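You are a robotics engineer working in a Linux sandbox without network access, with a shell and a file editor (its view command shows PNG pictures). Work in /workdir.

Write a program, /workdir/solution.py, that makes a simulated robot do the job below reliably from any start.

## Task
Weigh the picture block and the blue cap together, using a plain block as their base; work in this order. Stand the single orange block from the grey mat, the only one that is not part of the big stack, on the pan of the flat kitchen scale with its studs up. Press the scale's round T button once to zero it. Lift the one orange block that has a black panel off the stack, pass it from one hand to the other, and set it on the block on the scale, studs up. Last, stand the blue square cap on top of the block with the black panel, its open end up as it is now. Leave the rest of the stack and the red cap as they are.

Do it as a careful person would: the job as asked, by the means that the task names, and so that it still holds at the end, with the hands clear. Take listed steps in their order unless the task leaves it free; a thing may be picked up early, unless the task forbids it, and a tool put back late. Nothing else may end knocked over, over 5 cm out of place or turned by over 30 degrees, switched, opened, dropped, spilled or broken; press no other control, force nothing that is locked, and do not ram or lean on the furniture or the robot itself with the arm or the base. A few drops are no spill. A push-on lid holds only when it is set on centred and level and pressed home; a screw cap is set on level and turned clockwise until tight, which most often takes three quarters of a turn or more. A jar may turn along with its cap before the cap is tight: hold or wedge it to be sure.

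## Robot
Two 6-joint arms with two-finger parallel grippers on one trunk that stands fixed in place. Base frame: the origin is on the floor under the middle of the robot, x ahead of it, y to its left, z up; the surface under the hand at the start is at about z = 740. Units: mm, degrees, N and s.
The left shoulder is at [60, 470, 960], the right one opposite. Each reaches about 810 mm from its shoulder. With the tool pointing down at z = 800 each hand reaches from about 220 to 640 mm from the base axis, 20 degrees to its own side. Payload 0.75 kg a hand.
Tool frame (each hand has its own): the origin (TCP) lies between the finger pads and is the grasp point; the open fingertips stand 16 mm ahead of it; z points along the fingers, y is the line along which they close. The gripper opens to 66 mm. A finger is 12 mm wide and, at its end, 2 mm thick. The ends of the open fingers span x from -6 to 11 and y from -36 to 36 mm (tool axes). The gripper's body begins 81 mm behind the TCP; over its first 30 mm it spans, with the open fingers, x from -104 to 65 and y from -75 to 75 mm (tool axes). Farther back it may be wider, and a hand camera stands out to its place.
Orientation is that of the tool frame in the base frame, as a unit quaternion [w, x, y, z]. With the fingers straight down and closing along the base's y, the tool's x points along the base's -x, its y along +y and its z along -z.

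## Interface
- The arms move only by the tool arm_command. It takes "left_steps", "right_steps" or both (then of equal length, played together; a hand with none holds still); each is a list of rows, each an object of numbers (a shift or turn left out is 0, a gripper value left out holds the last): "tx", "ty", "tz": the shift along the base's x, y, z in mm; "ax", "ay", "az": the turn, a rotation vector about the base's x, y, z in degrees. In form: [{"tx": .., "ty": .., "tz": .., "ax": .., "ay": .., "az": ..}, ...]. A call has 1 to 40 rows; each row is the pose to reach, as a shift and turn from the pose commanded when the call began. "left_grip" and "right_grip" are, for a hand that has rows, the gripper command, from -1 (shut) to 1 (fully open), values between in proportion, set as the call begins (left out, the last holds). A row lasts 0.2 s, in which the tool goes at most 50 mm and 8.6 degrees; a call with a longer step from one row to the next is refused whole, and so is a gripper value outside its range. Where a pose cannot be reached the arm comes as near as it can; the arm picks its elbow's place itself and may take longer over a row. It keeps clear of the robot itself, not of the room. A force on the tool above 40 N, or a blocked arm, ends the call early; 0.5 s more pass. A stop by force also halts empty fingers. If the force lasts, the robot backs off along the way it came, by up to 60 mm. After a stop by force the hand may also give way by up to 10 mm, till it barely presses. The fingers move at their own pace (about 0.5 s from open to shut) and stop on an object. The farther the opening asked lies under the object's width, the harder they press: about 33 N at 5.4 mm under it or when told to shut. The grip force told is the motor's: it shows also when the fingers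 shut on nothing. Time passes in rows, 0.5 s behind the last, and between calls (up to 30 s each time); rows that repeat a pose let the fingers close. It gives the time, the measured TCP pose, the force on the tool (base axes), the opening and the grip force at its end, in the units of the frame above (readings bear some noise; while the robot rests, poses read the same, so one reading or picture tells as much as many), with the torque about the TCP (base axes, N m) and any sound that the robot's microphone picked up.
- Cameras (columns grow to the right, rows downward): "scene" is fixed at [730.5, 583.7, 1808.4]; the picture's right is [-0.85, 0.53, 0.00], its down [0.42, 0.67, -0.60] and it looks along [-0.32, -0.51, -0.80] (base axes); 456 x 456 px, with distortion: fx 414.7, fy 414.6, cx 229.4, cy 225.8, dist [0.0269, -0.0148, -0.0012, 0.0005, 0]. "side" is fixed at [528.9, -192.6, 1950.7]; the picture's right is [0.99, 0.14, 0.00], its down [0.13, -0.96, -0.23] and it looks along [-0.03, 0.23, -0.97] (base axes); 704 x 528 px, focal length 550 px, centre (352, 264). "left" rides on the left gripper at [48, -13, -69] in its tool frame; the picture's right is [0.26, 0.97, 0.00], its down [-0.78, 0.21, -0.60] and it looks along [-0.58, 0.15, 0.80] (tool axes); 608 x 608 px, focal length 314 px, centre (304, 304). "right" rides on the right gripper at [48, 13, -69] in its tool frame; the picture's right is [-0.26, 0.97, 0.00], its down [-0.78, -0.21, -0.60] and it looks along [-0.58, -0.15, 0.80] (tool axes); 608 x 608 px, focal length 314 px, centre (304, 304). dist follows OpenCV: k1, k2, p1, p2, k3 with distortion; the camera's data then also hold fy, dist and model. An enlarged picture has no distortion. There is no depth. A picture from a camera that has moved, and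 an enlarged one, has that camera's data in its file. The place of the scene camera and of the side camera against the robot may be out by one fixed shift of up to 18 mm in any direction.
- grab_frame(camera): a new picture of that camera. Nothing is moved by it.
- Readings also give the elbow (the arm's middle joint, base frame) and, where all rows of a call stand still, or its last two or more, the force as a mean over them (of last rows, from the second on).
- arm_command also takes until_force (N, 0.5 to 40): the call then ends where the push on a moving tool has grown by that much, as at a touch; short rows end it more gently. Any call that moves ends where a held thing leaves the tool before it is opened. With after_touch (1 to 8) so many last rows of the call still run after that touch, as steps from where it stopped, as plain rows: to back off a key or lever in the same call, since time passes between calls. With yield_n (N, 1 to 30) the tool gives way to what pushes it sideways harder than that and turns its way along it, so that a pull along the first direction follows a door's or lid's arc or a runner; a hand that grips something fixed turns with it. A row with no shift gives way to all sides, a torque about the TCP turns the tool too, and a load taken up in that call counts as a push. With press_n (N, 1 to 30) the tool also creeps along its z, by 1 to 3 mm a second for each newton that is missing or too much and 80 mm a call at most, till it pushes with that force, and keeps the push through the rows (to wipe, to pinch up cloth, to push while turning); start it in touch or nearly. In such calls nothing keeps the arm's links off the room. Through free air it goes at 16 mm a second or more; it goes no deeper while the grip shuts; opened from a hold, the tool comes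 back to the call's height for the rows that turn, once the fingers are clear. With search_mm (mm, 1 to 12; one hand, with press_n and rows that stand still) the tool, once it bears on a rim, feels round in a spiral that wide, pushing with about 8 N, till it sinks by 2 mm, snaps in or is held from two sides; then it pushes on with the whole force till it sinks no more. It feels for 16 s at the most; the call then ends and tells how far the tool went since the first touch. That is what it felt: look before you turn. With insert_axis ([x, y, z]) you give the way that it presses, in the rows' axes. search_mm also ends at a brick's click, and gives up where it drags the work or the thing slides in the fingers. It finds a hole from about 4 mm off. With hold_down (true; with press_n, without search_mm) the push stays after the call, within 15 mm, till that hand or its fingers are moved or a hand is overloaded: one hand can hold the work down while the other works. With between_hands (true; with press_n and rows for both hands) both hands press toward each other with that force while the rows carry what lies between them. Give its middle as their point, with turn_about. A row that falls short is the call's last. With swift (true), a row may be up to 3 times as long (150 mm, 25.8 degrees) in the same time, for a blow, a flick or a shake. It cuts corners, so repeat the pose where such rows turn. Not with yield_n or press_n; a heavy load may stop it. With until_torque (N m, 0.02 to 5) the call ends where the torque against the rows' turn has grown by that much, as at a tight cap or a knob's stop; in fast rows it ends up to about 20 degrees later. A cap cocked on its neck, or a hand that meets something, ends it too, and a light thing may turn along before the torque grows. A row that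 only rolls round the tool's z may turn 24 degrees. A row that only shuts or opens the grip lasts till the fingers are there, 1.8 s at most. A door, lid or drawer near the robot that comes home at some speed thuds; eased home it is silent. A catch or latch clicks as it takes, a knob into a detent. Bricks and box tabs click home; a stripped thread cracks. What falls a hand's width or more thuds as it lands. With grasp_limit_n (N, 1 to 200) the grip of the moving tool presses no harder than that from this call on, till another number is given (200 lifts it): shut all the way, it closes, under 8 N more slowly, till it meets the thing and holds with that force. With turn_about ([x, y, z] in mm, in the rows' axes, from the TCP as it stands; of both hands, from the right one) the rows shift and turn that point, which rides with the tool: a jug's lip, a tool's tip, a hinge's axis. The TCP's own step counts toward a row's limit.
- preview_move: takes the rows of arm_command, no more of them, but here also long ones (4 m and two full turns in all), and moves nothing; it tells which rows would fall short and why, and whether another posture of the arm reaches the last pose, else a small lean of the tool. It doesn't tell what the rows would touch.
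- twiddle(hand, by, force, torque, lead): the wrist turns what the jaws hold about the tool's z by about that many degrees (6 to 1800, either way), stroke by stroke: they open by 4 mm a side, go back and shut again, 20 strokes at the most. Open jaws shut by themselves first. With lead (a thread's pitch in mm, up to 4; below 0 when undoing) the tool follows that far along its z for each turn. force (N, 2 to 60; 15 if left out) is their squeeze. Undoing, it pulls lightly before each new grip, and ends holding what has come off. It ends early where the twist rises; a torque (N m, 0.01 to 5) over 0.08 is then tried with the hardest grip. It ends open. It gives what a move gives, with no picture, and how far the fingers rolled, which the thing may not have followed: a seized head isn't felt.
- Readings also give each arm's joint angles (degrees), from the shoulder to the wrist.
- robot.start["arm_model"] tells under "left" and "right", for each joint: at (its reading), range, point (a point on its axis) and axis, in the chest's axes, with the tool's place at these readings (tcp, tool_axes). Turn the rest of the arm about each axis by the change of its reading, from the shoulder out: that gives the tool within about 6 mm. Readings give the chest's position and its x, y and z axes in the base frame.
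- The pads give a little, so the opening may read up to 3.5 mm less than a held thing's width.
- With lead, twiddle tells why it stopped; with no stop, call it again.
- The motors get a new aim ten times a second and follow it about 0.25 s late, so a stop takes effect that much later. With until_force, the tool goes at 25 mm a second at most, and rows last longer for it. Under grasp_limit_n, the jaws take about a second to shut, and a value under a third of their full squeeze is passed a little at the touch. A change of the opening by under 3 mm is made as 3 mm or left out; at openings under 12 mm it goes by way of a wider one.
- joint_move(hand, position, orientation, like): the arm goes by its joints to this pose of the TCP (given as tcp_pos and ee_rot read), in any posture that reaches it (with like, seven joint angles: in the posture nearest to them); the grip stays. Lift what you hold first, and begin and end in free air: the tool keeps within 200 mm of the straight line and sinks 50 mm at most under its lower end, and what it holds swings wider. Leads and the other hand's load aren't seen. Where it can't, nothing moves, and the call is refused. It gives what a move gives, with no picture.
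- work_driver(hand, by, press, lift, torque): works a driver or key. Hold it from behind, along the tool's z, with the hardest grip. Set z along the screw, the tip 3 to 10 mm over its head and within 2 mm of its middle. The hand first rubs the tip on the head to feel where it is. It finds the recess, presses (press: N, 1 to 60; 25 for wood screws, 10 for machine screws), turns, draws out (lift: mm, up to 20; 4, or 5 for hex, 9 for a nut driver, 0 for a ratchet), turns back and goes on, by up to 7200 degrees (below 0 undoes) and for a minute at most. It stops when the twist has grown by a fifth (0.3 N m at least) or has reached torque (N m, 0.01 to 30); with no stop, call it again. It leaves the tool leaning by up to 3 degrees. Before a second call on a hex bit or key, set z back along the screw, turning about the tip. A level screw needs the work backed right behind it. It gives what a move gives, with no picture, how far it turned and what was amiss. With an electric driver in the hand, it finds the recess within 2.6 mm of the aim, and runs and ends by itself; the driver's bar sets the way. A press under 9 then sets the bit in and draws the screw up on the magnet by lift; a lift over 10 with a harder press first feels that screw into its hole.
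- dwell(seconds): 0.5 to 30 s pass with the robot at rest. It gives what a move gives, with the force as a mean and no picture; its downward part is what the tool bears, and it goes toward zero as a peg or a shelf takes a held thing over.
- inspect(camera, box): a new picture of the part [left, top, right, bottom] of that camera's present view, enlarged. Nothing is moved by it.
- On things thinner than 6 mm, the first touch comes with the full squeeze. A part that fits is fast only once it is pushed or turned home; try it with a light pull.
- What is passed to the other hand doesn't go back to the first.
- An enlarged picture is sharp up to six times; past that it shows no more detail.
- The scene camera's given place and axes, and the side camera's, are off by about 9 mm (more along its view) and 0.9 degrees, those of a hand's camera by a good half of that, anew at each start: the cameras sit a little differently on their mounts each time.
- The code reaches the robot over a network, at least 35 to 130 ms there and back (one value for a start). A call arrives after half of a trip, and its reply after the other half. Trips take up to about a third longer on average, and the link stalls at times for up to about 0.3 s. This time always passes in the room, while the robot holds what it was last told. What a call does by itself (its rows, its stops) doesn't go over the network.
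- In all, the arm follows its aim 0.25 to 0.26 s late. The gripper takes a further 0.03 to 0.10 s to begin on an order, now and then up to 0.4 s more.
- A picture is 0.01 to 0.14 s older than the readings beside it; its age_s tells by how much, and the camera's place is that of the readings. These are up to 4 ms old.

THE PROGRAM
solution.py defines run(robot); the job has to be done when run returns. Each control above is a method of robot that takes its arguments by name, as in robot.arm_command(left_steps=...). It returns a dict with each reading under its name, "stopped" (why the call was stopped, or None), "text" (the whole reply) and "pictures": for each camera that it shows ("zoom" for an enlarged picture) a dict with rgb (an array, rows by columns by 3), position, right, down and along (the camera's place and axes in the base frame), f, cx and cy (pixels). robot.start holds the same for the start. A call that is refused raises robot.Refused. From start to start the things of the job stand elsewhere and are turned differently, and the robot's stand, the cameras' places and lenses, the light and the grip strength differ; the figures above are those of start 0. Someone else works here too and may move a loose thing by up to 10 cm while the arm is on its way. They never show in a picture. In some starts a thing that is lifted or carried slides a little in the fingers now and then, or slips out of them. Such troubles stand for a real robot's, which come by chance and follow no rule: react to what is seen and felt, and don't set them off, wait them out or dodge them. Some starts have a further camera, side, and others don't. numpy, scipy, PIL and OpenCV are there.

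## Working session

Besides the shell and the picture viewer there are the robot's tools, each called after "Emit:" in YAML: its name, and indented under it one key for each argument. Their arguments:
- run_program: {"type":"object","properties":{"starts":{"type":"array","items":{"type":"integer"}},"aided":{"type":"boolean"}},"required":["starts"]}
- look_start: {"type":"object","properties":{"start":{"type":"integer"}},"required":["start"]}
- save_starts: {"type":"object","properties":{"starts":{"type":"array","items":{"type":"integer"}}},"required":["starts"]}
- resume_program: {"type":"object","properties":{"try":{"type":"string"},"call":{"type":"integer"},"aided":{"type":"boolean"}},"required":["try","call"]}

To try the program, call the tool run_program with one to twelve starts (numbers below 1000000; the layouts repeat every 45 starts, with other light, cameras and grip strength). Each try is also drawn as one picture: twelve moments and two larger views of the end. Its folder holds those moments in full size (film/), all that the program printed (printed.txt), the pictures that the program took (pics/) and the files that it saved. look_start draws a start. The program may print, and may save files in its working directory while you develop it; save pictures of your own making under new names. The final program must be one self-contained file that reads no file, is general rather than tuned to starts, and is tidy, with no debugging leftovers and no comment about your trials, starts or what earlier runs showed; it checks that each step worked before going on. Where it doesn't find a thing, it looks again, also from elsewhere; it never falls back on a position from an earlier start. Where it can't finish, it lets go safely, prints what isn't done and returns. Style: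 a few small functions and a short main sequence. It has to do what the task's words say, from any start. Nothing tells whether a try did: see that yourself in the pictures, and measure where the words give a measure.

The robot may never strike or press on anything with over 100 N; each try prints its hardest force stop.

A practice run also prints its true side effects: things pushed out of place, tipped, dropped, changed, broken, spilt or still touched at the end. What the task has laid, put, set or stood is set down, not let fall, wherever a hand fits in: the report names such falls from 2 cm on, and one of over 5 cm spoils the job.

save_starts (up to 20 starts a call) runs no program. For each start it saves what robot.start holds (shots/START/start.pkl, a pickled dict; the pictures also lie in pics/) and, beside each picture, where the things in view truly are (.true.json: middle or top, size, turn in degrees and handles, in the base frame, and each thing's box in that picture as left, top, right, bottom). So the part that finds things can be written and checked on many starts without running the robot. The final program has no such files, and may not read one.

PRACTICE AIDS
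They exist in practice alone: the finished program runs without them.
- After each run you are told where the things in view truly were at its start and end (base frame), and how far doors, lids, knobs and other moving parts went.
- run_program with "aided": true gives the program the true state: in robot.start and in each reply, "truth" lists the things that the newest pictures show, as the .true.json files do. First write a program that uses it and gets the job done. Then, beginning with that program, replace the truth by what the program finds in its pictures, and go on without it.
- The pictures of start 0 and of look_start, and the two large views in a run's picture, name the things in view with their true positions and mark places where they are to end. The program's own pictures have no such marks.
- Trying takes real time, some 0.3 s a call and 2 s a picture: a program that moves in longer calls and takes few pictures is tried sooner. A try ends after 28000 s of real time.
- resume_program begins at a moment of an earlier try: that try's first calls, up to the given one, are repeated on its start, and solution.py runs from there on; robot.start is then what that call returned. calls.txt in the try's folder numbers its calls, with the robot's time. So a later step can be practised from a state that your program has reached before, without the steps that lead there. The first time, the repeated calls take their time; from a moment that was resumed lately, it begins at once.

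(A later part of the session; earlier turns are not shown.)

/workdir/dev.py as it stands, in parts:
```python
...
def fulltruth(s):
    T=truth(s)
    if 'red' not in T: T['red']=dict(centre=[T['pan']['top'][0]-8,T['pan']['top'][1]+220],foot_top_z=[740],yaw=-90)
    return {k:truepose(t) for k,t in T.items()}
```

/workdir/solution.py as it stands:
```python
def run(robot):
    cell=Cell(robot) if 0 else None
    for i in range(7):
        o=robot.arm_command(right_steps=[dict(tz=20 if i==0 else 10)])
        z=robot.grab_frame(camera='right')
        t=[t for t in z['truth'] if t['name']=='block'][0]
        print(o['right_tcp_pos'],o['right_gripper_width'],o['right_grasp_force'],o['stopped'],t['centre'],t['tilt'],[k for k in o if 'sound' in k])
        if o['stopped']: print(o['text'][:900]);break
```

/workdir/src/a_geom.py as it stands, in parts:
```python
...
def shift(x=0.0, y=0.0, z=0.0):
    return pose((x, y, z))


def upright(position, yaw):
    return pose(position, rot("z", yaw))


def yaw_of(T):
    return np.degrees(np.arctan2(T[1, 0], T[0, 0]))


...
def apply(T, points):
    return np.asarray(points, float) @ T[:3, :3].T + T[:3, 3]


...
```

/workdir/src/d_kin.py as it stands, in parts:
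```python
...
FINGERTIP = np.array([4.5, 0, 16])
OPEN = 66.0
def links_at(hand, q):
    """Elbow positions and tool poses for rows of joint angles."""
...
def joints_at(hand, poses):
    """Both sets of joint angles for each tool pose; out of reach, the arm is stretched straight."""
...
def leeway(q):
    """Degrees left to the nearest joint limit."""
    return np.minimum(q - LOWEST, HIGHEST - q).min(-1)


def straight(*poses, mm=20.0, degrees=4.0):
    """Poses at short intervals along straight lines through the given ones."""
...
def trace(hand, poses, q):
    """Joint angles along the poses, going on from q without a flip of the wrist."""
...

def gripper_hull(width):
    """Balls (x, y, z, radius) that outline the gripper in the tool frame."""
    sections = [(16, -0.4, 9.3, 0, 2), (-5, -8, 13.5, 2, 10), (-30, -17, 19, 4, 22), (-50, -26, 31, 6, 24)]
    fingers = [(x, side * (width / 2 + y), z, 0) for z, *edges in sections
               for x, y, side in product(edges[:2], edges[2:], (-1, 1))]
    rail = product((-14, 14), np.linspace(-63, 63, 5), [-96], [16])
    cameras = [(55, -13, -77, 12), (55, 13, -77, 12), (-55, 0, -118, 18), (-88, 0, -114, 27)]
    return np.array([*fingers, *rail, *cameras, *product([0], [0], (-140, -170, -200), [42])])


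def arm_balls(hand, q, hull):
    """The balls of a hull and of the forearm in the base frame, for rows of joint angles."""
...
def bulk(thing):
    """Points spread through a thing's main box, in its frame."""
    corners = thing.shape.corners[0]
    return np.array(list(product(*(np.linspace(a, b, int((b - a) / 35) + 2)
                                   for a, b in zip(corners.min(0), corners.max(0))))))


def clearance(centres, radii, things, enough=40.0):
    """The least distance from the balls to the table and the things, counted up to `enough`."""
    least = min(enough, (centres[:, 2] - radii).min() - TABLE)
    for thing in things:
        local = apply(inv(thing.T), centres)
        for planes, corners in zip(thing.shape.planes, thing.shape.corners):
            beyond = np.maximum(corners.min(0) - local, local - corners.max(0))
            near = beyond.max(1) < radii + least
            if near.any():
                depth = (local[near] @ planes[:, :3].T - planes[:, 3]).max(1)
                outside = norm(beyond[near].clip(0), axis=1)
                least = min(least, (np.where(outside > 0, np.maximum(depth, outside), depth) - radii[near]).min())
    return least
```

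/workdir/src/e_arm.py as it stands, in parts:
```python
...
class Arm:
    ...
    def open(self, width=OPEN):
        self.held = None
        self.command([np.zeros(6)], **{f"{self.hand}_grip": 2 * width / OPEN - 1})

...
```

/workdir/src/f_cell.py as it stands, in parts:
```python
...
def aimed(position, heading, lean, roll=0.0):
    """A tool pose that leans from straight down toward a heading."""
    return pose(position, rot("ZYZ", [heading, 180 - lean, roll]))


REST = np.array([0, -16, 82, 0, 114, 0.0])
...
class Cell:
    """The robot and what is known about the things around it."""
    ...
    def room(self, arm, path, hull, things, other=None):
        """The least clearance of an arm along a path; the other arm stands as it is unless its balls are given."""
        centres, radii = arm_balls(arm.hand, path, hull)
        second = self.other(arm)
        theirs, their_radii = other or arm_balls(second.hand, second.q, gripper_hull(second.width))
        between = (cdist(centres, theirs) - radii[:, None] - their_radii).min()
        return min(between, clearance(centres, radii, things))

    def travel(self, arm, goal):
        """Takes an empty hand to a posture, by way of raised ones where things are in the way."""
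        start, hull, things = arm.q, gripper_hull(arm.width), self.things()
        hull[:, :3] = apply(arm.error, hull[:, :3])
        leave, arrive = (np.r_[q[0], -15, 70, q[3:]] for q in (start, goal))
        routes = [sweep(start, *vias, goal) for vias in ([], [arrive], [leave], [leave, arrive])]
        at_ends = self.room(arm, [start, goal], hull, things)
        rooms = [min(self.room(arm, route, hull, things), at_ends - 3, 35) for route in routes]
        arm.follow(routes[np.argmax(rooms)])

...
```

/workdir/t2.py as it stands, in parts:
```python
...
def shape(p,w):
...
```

View /workdir/v/a.png

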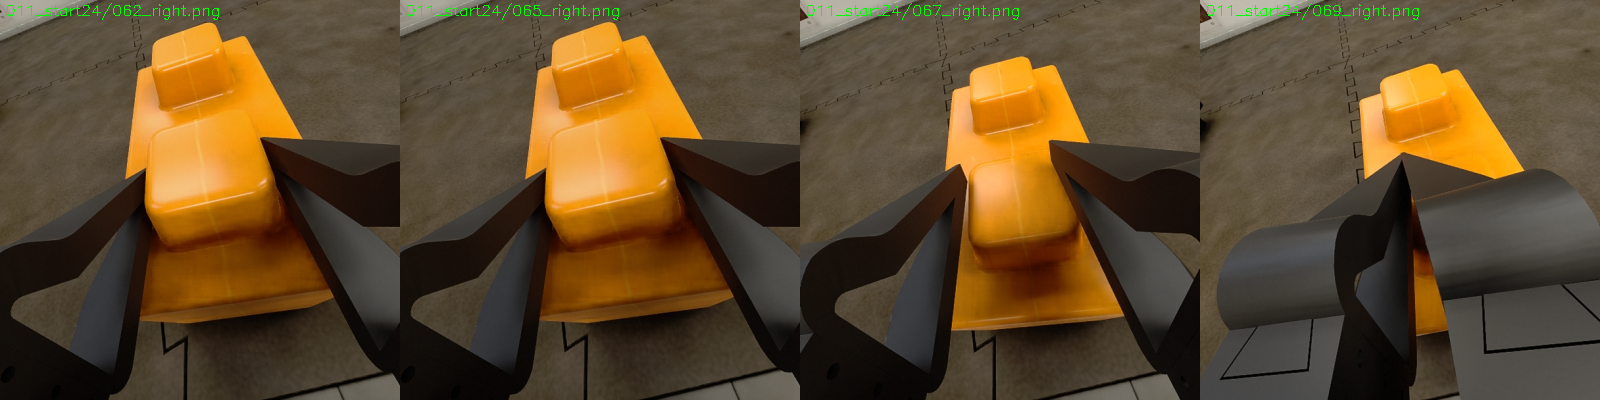

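```bash
cd /workdir; cat > src/g_plan.py <<'E'
# ---------------------------------------------------------------- planning

HOVER = 46.0
Plan = namedtuple("Plan", "cost arm grasp start goal sequel", defaults=(np.inf, None, None, None, None, None))


def tip_at(point, heading, lean, roll):
    return aimed(point, heading, lean, roll) @ shift(*-FINGERTIP)


def block_grasps():
    """Tool poses on a block's studs, and their costs.

    Fingers that close along the block hold it rigidly. Fingers that close across it lie almost flat,
    so that the block's end bears against them if its weight turns it."""
    grasps = []
    for end, roll in product((-1, 1), (0, 180)):
        flat = tip_at((end * (STUD_X - 8), 0, BODY + 10), 90 + 90 * end, 70, roll)
        grasps.append((flat, 1.5 if roll else 3.0))
        for heading, lean in product((-90, 90), (0, 15, 30, 45, 60)):
            tool = tip_at((end * STUD_X, 0, BODY + 9), heading, lean, roll)
            grasps.append((tool, (lean / 60) ** 2 * (1 if roll else 2)))
    return columns(grasps)


def cap_grasps():
    """Tool poses that pinch the middle of one of the cap's walls, and their costs."""
    tip = ((CAP_SIDE - CAP_WALL) / 2, 0, CAP_HEIGHT - 22)
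    return columns((upright((0, 0, 0), wall) @ tip_at(tip, heading, lean, roll), (lean / 50) ** 2 * (1 if roll else 1.3))
                   for wall, heading, lean, roll in product(range(0, 360, 90), (-90, 90), (0, 15, 30, 45, 55), (0, 180)))


def columns(rows):
    return tuple(map(np.array, zip(*rows)))


def approach(tool):
    """Where the hand looks from afar, where it looks again, and the tool pose itself."""
    return [shift(z=up) @ tool @ shift(z=-back) for up, back in ((30, 105), (22, 28), (0, 0))]


def strain(q):
    """The cost of postures near the end of the reach, near joint limits or with a straight wrist."""
    limits, bend = leeway(q) - 1, q[..., 2] - 20
    cost = (32 / bend.clip(0.1)) ** 2 + (7 / limits.clip(0.1)) ** 2 + 150 / (q[..., 4] ** 2 + 50)
    return np.where(np.minimum(limits, bend) > 1, cost, np.inf)


def least_strain(arm, tools):
    return strain(joints_at(arm.hand, tools)).min(1).reshape(np.shape(tools)[:-2])


def crowding(room):
    return (14 / room) ** 2 if room > 1 else np.inf


def path_cost(cell, arm, path, hull, things, other=None):
    cost = strain(path).max() if np.abs(np.diff(path, axis=0)).max(initial=0) < 25 else np.inf
    return cost + crowding(cell.room(arm, path, hull, things, other)) if cost < np.inf else cost


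def best_of(plans):
    return min(plans, key=lambda plan: plan.cost, default=Plan())


def cheapest(bounds, evaluate, tries=300):
    """The best plan that `evaluate` gives for an index; `bounds` holds the least that each can cost."""
    best = Plan()
    for flat in np.argsort(bounds, axis=None)[:tries]:
        if bounds.flat[flat] >= 0.85 * best.cost:
            break
        best = best_of([best, evaluate(*np.unravel_index(flat, bounds.shape))])
    return best


def ways_in(cell, arm, tool, things, other=None, width=OPEN):
    """Cost and joint path of the approach to a tool pose, for each posture that makes it."""
    poses = straight(*approach(tool), mm=30)
    paths = [trace(arm.hand, poses, q) for q in joints_at(arm.hand, poses[0])[0]]
    ways = [(path_cost(cell, arm, path, gripper_hull(width), things, other), path) for path in paths]
    return [way for way in ways if way[0] < np.inf]


def way_across(cell, arm, thing, grasp, q, start, end):
    """Cost, joint path and the thing's poses of a level carry between two free poses, as low as is safe."""
    load = apply(inv(grasp), bulk(thing))
    hull, ways = np.vstack([gripper_hull(OPEN), np.c_[load, np.zeros(len(load))]]), []
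    for extra in (0, 45, 90, 140):
        level = max(start[2, 3], end[2, 3]) + extra
        route = [start, shift(z=level - start[2, 3]) @ start, shift(z=level - end[2, 3]) @ end, end]
        path = trace(arm.hand, straight(*(T @ grasp for T in route), mm=30, degrees=6), q)
        ways.append((path_cost(cell, arm, path, hull, cell.things(thing)) + extra / 150, path, route))
    return min(ways, key=lambda way: way[0])


def delivery_cost(cell, arm, thing, grasp, q, start, goal):
    """The cost of carrying a thing from a free pose, setting it down at its goal and backing off."""
    cost, path, _ = way_across(cell, arm, thing, grasp, q, start, shift(z=HOVER) @ goal)
    path = trace(arm.hand, straight(shift(z=HOVER) @ goal @ grasp, *approach(goal @ grasp)[::-1], mm=30), path[-1])
    return cost / 2 + path_cost(cell, arm, path, gripper_hull(OPEN), cell.things(thing))


def plan_move(cell, arms, thing, grasps, goals, start):
    """The best hand, grasp and goal for moving a thing; grasps and goals come with costs of their own."""
    (grasps, grasp_costs), (goals, goal_costs) = grasps, goals
    own = np.add.outer(goal_costs, grasp_costs)
    bounds = np.array([own + least_strain(arm, start @ grasps) + 1.5 * least_strain(arm, goals[:, None] @ grasps)
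                       for arm in arms])
    picks = cache(lambda a, g: ways_in(cell, arms[a], start @ grasps[g], cell.things(thing)))

    def evaluate(a, k, g):
        return best_of(Plan(own[k, g] + cost + delivery_cost(cell, arms[a], thing, grasps[g], path[-1],
                                                             shift(z=HOVER) @ start, goals[k]),
                            arms[a], grasps[g], path[0], goals[k]) for cost, path in picks(a, g))

    return cheapest(bounds, evaluate)


def plan_relay(cell, arms, thing, grasps, goals):
    """Like plan_move, but by way of a free spot on the table where that is much easier."""
    direct = plan_move(cell, arms, thing, grasps, goals, thing.T)
    if direct.cost < 10:
        return direct
    spots = free_spots(cell, thing)
    first, second = (np.min([grasps[1] + least_strain(arm, spots[:, None] @ grasps[0])
                             + (costs[:, None] + least_strain(arm, ends[:, None] @ grasps[0])).min(0)
                             for arm in arms], axis=(0, 2)) for ends, costs in ((thing.T[None], np.zeros(1)), goals))

    def evaluate(k):
        there = plan_move(cell, arms, thing, grasps, (spots[k:k + 1], [0]), thing.T)
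        on = plan_move(cell, arms, thing, grasps, goals, spots[k]) if there.arm else there
        return there._replace(cost=2 + there.cost / 2 + on.cost, sequel=on)

    return best_of([direct, cheapest(2 + first / 2 + second, evaluate, 8)])


def free_spots(cell, thing):
    """Poses on the table where a thing has room."""
    spots = [upright((x, y, TABLE), yaw) for x, y, yaw in
             product((320, 400, 480, 560), range(-400, 100, 80), range(0, 360, 30))]
    return np.array([T for T in spots if room_at(cell, thing, T) > 35])


def room_at(cell, thing, T, *supports):
    points = apply(T, bulk(thing))
    return clearance(points[points[:, 2] > TABLE + 38], 0, cell.things(thing, *supports))


def plan_press(cell, things):
    """The best hand and tool pose for the T button."""
    arms = cell.left, cell.right
    tools, own = columns((tip_at(BUTTON, heading, lean, roll), (lean / 35) ** 2) for heading, lean, roll in
                         product(range(-90, 91, 30), (0, 15, 30, 40), range(0, 360, 90)))

    def evaluate(a, k):
        return best_of(Plan(own[k] + cost, arms[a], tools[k], path[0])
                       for cost, path in ways_in(cell, arms[a], cell.scale.T @ tools[k], things, width=0.0))

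    return cheapest(own + [least_strain(arm, cell.scale.T @ tools) for arm in arms], evaluate)


def base_goals(cell):
    """Poses of the plain block on the pan, costed by how well the button and the block's top can then be reached."""
    grasps, grasp_costs = block_grasps()
    goals = []
    for x, y, yaw in product((0, 10), (-15, 0, 15), range(60, 121, 10)):
        T = cell.scale.T @ upright(np.add(PAN, (x, y, 0)), yaw)
        beside = abs(apply(inv(T) @ cell.scale.T, BUTTON)[1]) - WIDTH / 2
        cost = (x / 20) ** 2 + (y / 15) ** 2 + ((yaw - 90) / 40) ** 2 + (25 / max(beside - 8, 1)) ** 2
        cost += crowding(room_at(cell, cell.base, T, cell.scale))
        cost += (grasp_costs + least_strain(cell.right, T @ shift(z=BODY) @ grasps)).min() / 2
        goals += [(T, cost), (T @ upright((0, 0, 0), 180), cost)]
    goals, costs = columns(goals)
    return goals, costs - costs.min()


def plan_pass(cell, goals):
    """The left hand's plan to offer the picture block, with the right hand's plan to take it on as its sequel."""
    left, right, thing, things = cell.left, cell.right, cell.picture, cell.things(cell.picture, cell.stack)
    grasps, grasp_costs = block_grasps()
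    lifts = sorted(((cost + grasp_costs[g], g, path) for g in np.flatnonzero(least_strain(left, thing.T @ grasps) < 99)
                    for cost, path in ways_in(cell, left, thing.T @ grasps[g], things)), key=lambda lift: lift[0])[:3]
    spots, heights = columns((upright((x, y, z), yaw), (z - TABLE) / 150 + (x < 450)) for x, y, z, yaw in
                             product((320, 390, 460, 530), range(-250, 200, 60), (790, 860, 930), range(-180, 180, 15)))
    onward = grasp_costs + 1.5 * least_strain(right, goals[:, None] @ grasps).min(0)
    taking = heights[:, None] + onward + least_strain(right, spots[:, None] @ grasps)
    bounds = np.array([cost + taking + least_strain(left, spots @ grasps[g])[:, None]
                       + np.where(grasps[:, 0, 3] * grasps[g, 0, 3] < 0, 0, np.inf) for cost, g, _ in lifts])
    offers = cache(lambda n, s: way_across(cell, left, thing, grasps[lifts[n][1]], lifts[n][2][-1],
                                           shift(z=HOVER + 10) @ thing.T, spots[s]))

    def evaluate(n, s, g):
        (cost, lift, way), (across, path, _) = lifts[n], offers(n, s)
        giver = arm_balls(left.hand, path[-1], gripper_hull(OPEN))
        ways = ways_in(cell, right, spots[s] @ grasps[g], cell.things(thing), giver) if across < np.inf else []
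        sequel = best_of(Plan(cost + delivery_cost(cell, right, thing, grasps[g], path[-1], spots[s], goal),
                              right, grasps[g], path[0], goal) for (cost, path), goal in product(ways, goals))
        return Plan(cost + across + heights[s] + grasp_costs[g] + sequel.cost, left, grasps[lift], way[0], spots[s], sequel)

    return cheapest(bounds, evaluate, 1500)


def plan_witness(cell, arm, point):
    """A posture from which a free hand's camera has a clear view of a point."""
    tools, own = columns((aimed(point, heading, lean, roll) @ shift(z=-distance), (75 - lean) / 30 + (roll == 0))
                         for heading, lean, roll, distance in
                         product(range(-150, 151, 20), (30, 45, 60, 75), (0, 180), (250, 300)))
    hull = np.vstack([gripper_hull(OPEN), [(20, 0, 40, 25), (10, 0, 90, 25)]])
    postures = joints_at(arm.hand, tools)

    def evaluate(k, branch):
        q = postures[k, branch]
        return Plan(own[k] + strain(q) + 9 * crowding(cell.room(arm, q, hull, cell.things())), arm, start=q)

    return cheapest(own[:, None] + strain(postures), evaluate)


E
python3 - <<'E'
p='/workdir/src/d_kin.py';s=open(p).read()
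s=s.replace('''    least = min(enough, (centres[:, 2] - radii).min() - TABLE)
''','''    radii = np.broadcast_to(radii, len(centres))
    least = min(enough, (centres[:, 2] - radii).min() - TABLE)
''')
s=s.replace("def gripper_hull(width):","@cache\ndef gripper_hull(width):")
open(p,'w').write(s)
p='/workdir/src/f_cell.py';s=open(p).read()
s=s.replace('''        start, hull, things = arm.q, gripper_hull(arm.width), self.things()
        hull[:, :3] = apply(arm.error, hull[:, :3])
''','''        start, hull, things = arm.q, gripper_hull(arm.width), self.things()
        hull = np.c_[apply(arm.error, hull[:, :3]), hull[:, 3]]
''')
open(p,'w').write(s)
E
cat > t13.py <<'E'
from dev import *
import time,copy
def note(*a): pass
class R: pass
def fake(s):
    r=R();r.start=copy.copy(load(s));cell=Cell(r);T=fulltruth(s)
    rd=dict(r.start);cell.readings=rd
    for h in ('left','right'):
        P=links_at(h,REST)[1][0];rd[h+'_tcp_pos']=P[:3,3];rd[h+'_ee_rot']=np.roll(Rotation.from_matrix(P[:3,:3]).as_quat(),1)
        rd[h+'_joint angles']=np.insert(REST,2,0)
    cell.base.T,cell.picture.T,cell.stack.T,cell.cap.T,cell.red_cap.T,cell.scale.T=T['block'],T['star'],T['star'],T['blue'],T['red'],T['pan']
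    return cell
def gname(g):
    lean=np.degrees(np.arccos(-g[2,2]));return '%s%d%s'%('s' if abs(g[0,1])>.5 else 'a',round(lean),'u' if g[2,0]>.01 else 'd' if g[2,0]<-.01 else '')
def pn(p): return 'NONE' if p.arm is None else '%.1f %s %s'%(p.cost,p.arm.hand[0],gname(p.grasp))
if __name__=='__main__':
  for s in range(int(sys.argv[1]),int(sys.argv[2])):
    c=fake(s);t0=time.time();o='%2d'%s
    p=plan_relay(c,[c.left,c.right],c.base,block_grasps(),base_goals(c));o+=' base '+pn(p)
    if p.sequel: o+=' via %s %d '%(p.goal[:2,3],yaw_of(p.goal))+pn(p.sequel);p=p.sequel
    c.base.T=p.goal;o+=' %s %d (%.0fs)'%(np.round(apply(inv(c.scale.T),p.goal[:3,3])-PAN)[:2].astype(int),yaw_of(p.goal)%180,time.time()-t0)
    p=plan_press(c,c.things(c.scale));o+=' | press '+pn(p);t0=time.time()
    G=c.base.T@shift(z=BODY);p=plan_pass(c,np.array([G,G@upright((0,0,0),180)]));o+=' | pass '+pn(p)
    if p.arm: o+=' %s %d '%(p.goal[:3,3].astype(int),yaw_of(p.goal))+pn(p.sequel)+' (%.0fs)'%(time.time()-t0)
    c.picture.T=G;t0=time.time()
    goals=columns((G@upright((0,0,STUD_TOP),y),0) for y in range(0,360,15))
    p=plan_relay(c,[c.left,c.right],c.cap,cap_grasps(),goals);o+=' | cap '+pn(p)+(' via' if p.sequel else '')+' (%.0fs)'%(time.time()-t0)
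    print(o,flush=True)
E
(python3 t13.py 0 15 > v/o1.txt 2>&1 &) ; timeout 550 python3 t13.py 15 30 > v/o2.txt 2>&1; cat v/o1.txt v/o2.txt
```

```text
 0 base 2.8 r a70u [0 0] 109 (1s) | press 0.9 r s15 | pass NONE | cap 1.8 r s45u (1s)
 1 base 9.8 r a70d [ 0 15] 100 (1s) | press 0.9 l s15 | pass 37.3 l a70u [ 320 -130  790] -45 2.8 r a70u (40s) | cap 3.7 l a30u (1s)
 2 base 3.7 r s45d [0 0] 119 (0s) | press 0.9 l s15 | pass 36.0 l a70u [460 -70 790] -15 2.8 r s45d (37s) | cap 3.5 r s55u (1s)
 3 base 2.0 r s15u [0 0] 100 (6s) | press 0.9 r s15 | pass 35.1 l a70u [530 -10 790] -29 2.1 r s45d (11s) | cap 1.7 r s30d (4s)
 4 base 1.1 r s15d [0 0] 100 (1s) | press 0.9 r a15u | pass 36.9 l a70u [460  50 860] -75 1.5 r s45u (9s) | cap 1.4 r s30u (9s)
 5 base 2.4 r s45u [0 0] 109 (1s) | press 1.0 l s15 | pass 35.8 l a70u [ 460 -130  860] -29 2.0 r s45d (18s) | cap 2.7 r s55u (0s)
 6 base 1.7 r s30d [0 0] 100 (1s) | press 0.9 r a15u | pass 37.3 l a70u [530  50 790] -59 2.2 r s45u (12s) | cap 1.5 r a30u (5s)
 7 base 4.8 r a70d [0 0] 89 (0s) | press 1.1 l s15 | pass 37.1 l a70u [ 320 -190  790] -59 1.9 r a70u (39s) | cap 1.9 l s30u (3s)
 8 base 2.5 r s30d [0 0] 99 (1s) | press 0.9 r s15 | pass 36.5 l a70u [ 460 -190  860] -45 2.9 r s30d (11s) | cap 1.8 r s45u (2s)
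 9 base 2.1 r s30d [0 0] 100 (0s) | press 0.9 r s15 | pass 35.5 l a70u [ 460 -190  860] -45 2.0 r s30d (12s) | cap 2.0 r a45u (3s)
10 base 2.6 r s60u [0 0] 109 (1s) | press 0.9 l s15 | pass 37.0 l a70u [ 320 -130  860] -59 1.7 r s60u (21s) | cap 8.7 l s45u (2s)
11 base 3.6 r a70u [0 0] 89 (0s) | press 1.1 l s15 | pass 37.3 l a70u [ 320 -190  860] -59 1.9 r a70u (33s) | cap 3.2 l a55u (1s)
12 base 4.0 r a70d [0 0] 99 (0s) | press 1.5 r a15u | pass 35.4 l a70u [ 460 -130  860] -45 2.0 r s30d (11s) | cap 2.0 r s45u (1s)
13 base 6.8 r a70d [ 0 15] 89 (1s) | press 1.1 l s15 | pass 36.9 l a70u [ 320 -130  790] -45 2.2 r a70u (28s) | cap 2.7 l s55u (1s)
15 base 1.3 r s30u [0 0] 100 (1s) | press 0.9 r s15 | pass 35.5 l a70u [ 320 -190  790] -59 1.6 r s30u (12s) | cap 2.0 r a45u (3s)
16 base 3.3 r s60u [0 0] 119 (0s) | press 0.9 l s15 | pass 36.9 l a70u [320 -10 860] -45 2.6 r s60u (47s) | cap 1.8 l a30u (4s)
17 base 1.3 r s15u [0 0] 100 (2s) | press 0.9 r s15 | pass 37.1 l a70u [460  50 860] -75 1.7 r s45u (12s) | cap 1.9 r s45u (4s)
18 base 2.7 r a70u [0 0] 100 (0s) | press 1.0 r s15 | pass 90.8 l a70u [ 460 -190  790] -29 28.2 r s30d (13s) | cap 2.0 r a45u (0s)
19 base 2.5 r s45u [0 0] 119 (0s) | press 0.9 l s15 | pass 38.3 l a70u [ 530 -130  790] -29 1.9 r s60d (32s) | cap 3.9 r a55u (1s)
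20 base 3.0 r s45d [0 0] 109 (0s) | press 1.0 l s15 | pass 35.7 l a70u [ 460 -130  860] -29 1.9 r s45d (20s) | cap 2.7 r a55u (1s)
21 base 4.1 r a70d [0 0] 99 (0s) | press 0.9 l s15 | pass 35.1 l a70u [ 460 -130  790] -29 1.9 r s45d (19s) | cap 2.5 r s55u (0s)
22 base 2.4 r s30d [0 0] 109 (0s) | press 0.9 l s15 | pass 34.9 l a70u [ 460 -130  790] -29 1.7 r s45d (21s) | cap 2.6 r a55u (0s)
23 base 1.3 r s0 [0 0] 89 (6s) | press 1.1 r s15 | pass 34.6 l a70u [530 -70 790] -29 1.5 r s45d (9s) | cap 1.5 r s30u (6s)
24 base 4.1 r s45d [0 0] 119 (0s) | press 1.0 l s15 | pass 35.4 l a70u [ 460 -130  790] -29 2.1 r s45d (19s) | cap 2.5 l s45u (1s)
25 base 4.6 r s45d via [400.  80.] -90 1.1 l s15d [0 0] 79 (7s) | press 1.9 l s30 | pass 42.9 l a70u [ 320 -250  790] -59 6.0 r a70u (33s) | cap 1.3 l s30u (6s)
26 base 1.2 r s30u [0 0] 100 (1s) | press 0.9 r s15 | pass 35.6 l a70u [ 320 -190  790] -45 1.9 r s30d (10s) | cap 2.0 r s30u (3s)
27 base 2.6 r s45u [0 0] 99 (0s) | press 1.0 r s15 | pass 35.5 l a70u [ 460 -190  790] -45 1.7 r s45d (11s) | cap 2.5 r s55u (1s)
28 base 2.5 r s45u [0 0] 119 (0s) | press 0.9 l s15 | pass 38.2 l a70u [ 530 -130  790] -29 1.9 r s60d (27s) | cap 3.8 l a55d (2s)
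29 base 2.5 r s60u [0 0] 109 (1s) | press 1.0 l s15 | pass 36.2 l a70u [ 460 -130  860] -29 2.3 r s45d (20s) | cap 3.0 r s55u (0s)
```

```bash
cd /workdir && ls && cat mk.sh && wc -l src/*.py && cat src/a_geom.py src/b_shapes.py
```

```text
dev.py
last.sh
log.txt
mk.sh
mont.py
ov.sh
pics
rect.py
runs
shots
solution.py
src
start0
t1.py
t10.py
t11.py
t12.py
t13.py
t2.py
t3.py
t4.py
t5.py
t6.py
t7.py
t7b.py
t8.py
t9.py
t9b.py
tab.py
tab2.py
u.py
v
x1.py
x2.py
x3.py
x4.py
x5.py
x_dev.py
x_lib.py
#!/bin/bash
cat src/*.py "$@" > solution.py; python3 -c "import solution"
   69 src/a_geom.py
  130 src/b_shapes.py
  234 src/c_vision.py
  108 src/d_kin.py
  109 src/e_arm.py
  168 src/f_cell.py
  217 src/g_plan.py
   32 src/h_steps.py
 1067 total
"""Weigh the picture block and the blue cap on a plain block that stands on the scale.

Units are mm and degrees; poses are 4 x 4 matrices in the robot's base frame.
A thing's frame has its origin in the middle of its foot, z up and x along its length.
"""
from collections import namedtuple
from functools import cache
from itertools import product

import cv2
import numpy as np
from scipy.spatial.distance import cdist
from scipy.spatial.transform import Rotation

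# ---------------------------------------------------------------- geometry

inv, norm = np.linalg.inv, np.linalg.norm


def rot(axes, angles):
    return Rotation.from_euler(axes, angles, degrees=True).as_matrix()


def pose(position=(0, 0, 0), rotation=np.eye(3)):
    T = np.eye(4)
    T[:3, :3], T[:3, 3] = rotation, position
    return T


def shift(x=0.0, y=0.0, z=0.0):
    return pose((x, y, z))


def upright(position, yaw):
    return pose(position, rot("z", yaw))


def yaw_of(T):
    return np.degrees(np.arctan2(T[1, 0], T[0, 0]))


def tilt_of(T):
    return np.degrees(np.arccos(np.clip(T[2, 2], -1, 1)))


def apply(T, points):
    return np.asarray(points, float) @ T[:3, :3].T + T[:3, 3]


def unit(v):
    return v / np.maximum(norm(v, axis=-1, keepdims=True), 1e-9)


def step_between(A, B):
    """Shift and rotation vector, in base axes, that take pose A to pose B."""
    turn = Rotation.from_matrix(B[:3, :3] @ A[:3, :3].T).as_rotvec(degrees=True)
    return np.r_[B[:3, 3] - A[:3, 3], turn]


def stepped(A, step):
    return pose(A[:3, 3] + step[:3], Rotation.from_rotvec(step[3:], degrees=True).as_matrix() @ A[:3, :3])


def gap(A, B):
    """Distance and angle between two poses."""
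    step = step_between(A, B)
    return norm(step[:3]), norm(step[3:])


# ---------------------------------------------------------------- shapes of the things

TABLE = 740.0
LENGTH, WIDTH, BODY, STUD_TOP, STUD_X = 203.0, 101.0, 102.0, 127.0, 50.8
CAP_SIDE, CAP_HEIGHT, CAP_WALL = 86.0, 94.0, 9.0
SCALE_HEIGHT = 18.0
PAN, DISPLAY, BUTTON = (18.0, 0.0, 18.0), (-86.0, 0.0, 18.0), (-86.0, -55.0, 21.0)
STACK_FOOT = TABLE + 57.0 + BODY
ORANGE, BLUE, RED, GREEN, DARKER, ANY = range(6)


class Shape:
    """Rounded, tapered boxes and flat marks, with sample points along their edges."""

    def __init__(self, colour):
        self.colour = colour
        self.planes, self.corners = np.zeros((0, 6, 4)), np.zeros((0, 8, 3))
        self.edges = np.zeros((0, 16))

    def add_edge(self, a, b, face, other, radius, colour, mark, spacing):
        count = max(2, int(norm(b - a) / spacing))
        points = a + np.outer((np.arange(count) + 0.5) / count, b - a)
        owner = -1 if mark else len(self.planes)
        rest = np.r_[unit(b - a), face, other, radius, colour, mark, owner]
        self.edges = np.vstack([self.edges, np.c_[points, np.tile(rest, (count, 1))]])

    def add_box(self, foot, base, top, height, radius, spacing=5.0):
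        """A box from a rectangle `base` around `foot` up to a rectangle `top`."""
        ring = np.array([(1, 1), (-1, 1), (-1, -1), (1, -1)])
        v = np.vstack([np.c_[ring * (np.array(size) / 2 - radius), [z] * 4]
                       for size, z in ((base, radius), (top, height - radius))]) + foot
        faces = [(3, 2, 1, 0), (4, 5, 6, 7)] + [(i, (i + 1) % 4, (i + 1) % 4 + 4, i + 4) for i in range(4)]
        normals = [unit(np.cross(v[f[1]] - v[f[0]], v[f[2]] - v[f[1]])) for f in faces]
        for i, j in product(range(6), repeat=2):
            shared = sorted(set(faces[i]) & set(faces[j]))
            if i < j and len(shared) == 2 and spacing:
                self.add_edge(*v[shared], normals[i], normals[j], radius, self.colour, False, spacing)
        planes = [np.r_[n, n @ v[f[0]] + 0.8 * radius] for n, f in zip(normals, faces)]
        self.planes = np.concatenate([self.planes, [planes]])
        self.corners = np.concatenate([self.corners, [v + radius * np.sign(v - v.mean(0))]])
        return self

    def add_mark(self, points, facing, colour, spacing=4.0):
        """A line on a face; seen from outside, `colour` lies on its left."""
        points = np.array(points, float)
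            self.add_edge(a, b, facing, unit(np.cross(b - a, facing)), 0.0, colour, True, spacing)
        return self


def add_block(shape, x=0.0, y=0.0, z=0.0, spacing=5.0):
    shape.add_box((x, y, z), (LENGTH, WIDTH), (LENGTH, WIDTH), BODY, 3.0, spacing)
    for side in (-1, 1):
        shape.add_box((x + side * STUD_X, y, z + BODY - 5), (57.5, 57.5), (48.5, 48.5), STUD_TOP - BODY + 5, 5.0,
                      spacing * 0.7)
    return shape


def picture_block_shape():
    """The black panel covers most of the -y face and a strip of the top."""
    near, far, strip, face = -92.5, 79.5, -30.5, -WIDTH / 2
    shape = add_block(Shape(ORANGE))
    x, y, z = shape.edges[:, :3].T
    shape.edges = shape.edges[~((x > near - 3) & (x < far + 3) & (y < face + 5) & (z < BODY))]
    shape.add_mark([(near, face + 3, BODY), (near, strip, BODY), (far, strip, BODY), (far, face + 3, BODY)],
                   (0, 0, 1), ORANGE, 3.0)
    return shape.add_mark([(far, face, BODY - 3), (far, face, 4), (near, face, 4), (near, face, BODY - 3)],
                          (0, -1, 0), ORANGE)


def stack_shape():
    """The blocks around the picture block, in its frame."""
    shape = Shape(ORANGE)
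    for row, column, level in product(range(4), range(2), range(2)):
        if not (level == 0 and (column == 1 and row < 2 or row == 0)):
            add_block(shape, column * (LENGTH + 2), row * (WIDTH + 2), -level * BODY, 10.0)
    return shape.add_box((102, 660, -160), (410, 600), (410, 600), 390, 0, 0)


def stand_shape():
    """The robot's own stand: its plate, the arms' feet and the mast."""
    shape = Shape(ANY).add_box((-70, 0, TABLE), (470, 1240), (470, 1240), 62, 0, 0)
    for foot, side, height in (((60, 470), 130, 230), ((60, -470), 130, 230), ((-237, 0), 90, 1200)):
        shape.add_box((*foot, TABLE), (side, side), (side, side), height, 0, 0)
    return shape


def cap_shape(colour):
    return Shape(colour).add_box((0, 0, 0), (CAP_SIDE,) * 2, (CAP_SIDE,) * 2, CAP_HEIGHT, 2.5, 4.0)


def scale_shape():
    shape = Shape(ANY).add_box((0, 0, 0), (200, 150), (200, 150), SCALE_HEIGHT - 3, 1.0, 0)
    rim = [(sx * 88 + 20 * np.cos(a), sy * 64 + 20 * np.sin(a), SCALE_HEIGHT - 1)
           for k, (sx, sy) in enumerate([(1, 1), (-1, 1), (-1, -1), (1, -1)])
           for a in np.radians(90 * k + np.array([0, 30, 60, 90]))]
    window = [np.add(DISPLAY, (x, y, 0)) for x, y in [(12, 30), (-12, 30), (-12, -30), (12, -30), (12, 30)]]
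    disc = [np.add(BUTTON, (9 * np.cos(a), 9 * np.sin(a), -1.5)) for a in np.linspace(0, 2 * np.pi, 17)]
    shape.add_mark(rim + rim[:1], (0, 0, 1), ANY, 8.0)
    return shape.add_mark(window, (0, 0, 1), GREEN, 3.0).add_mark(disc, (0, 0, 1), DARKER)


def finger_lines(width):
    """The outline of the two fingers as their camera sees it, in the tool frame."""
    line = np.array([(18.6, 22.0, -30), (9.26, 1.6, 16), (8.9, 0.05, 16), (-0.4, 0, 16), (-16.8, 4.4, -30)])
    line[:, 1] += width / 2
    return line, line[::-1] * (1, -1, 1)


def finger_shape(width, mount):
    """The fingers' outline in the frame of a camera on this mount."""
    shape = Shape(ANY)
    for line in finger_lines(width):
        line = apply(inv(mount), line)
        for a, b in zip(line, line[1:]):
            if norm(b - a) > 3:
                shape.add_mark([a, b], -unit(a + b), ANY, 2.0 if norm(b - a) > 20 else 1.0)
    return shape


class Thing:
    def __init__(self, name, shape, T=None):
        self.name, self.shape, self.T = name, shape, T

    @property
    def middle(self):
        return apply(self.T, self.shape.corners[0].mean(0))
```

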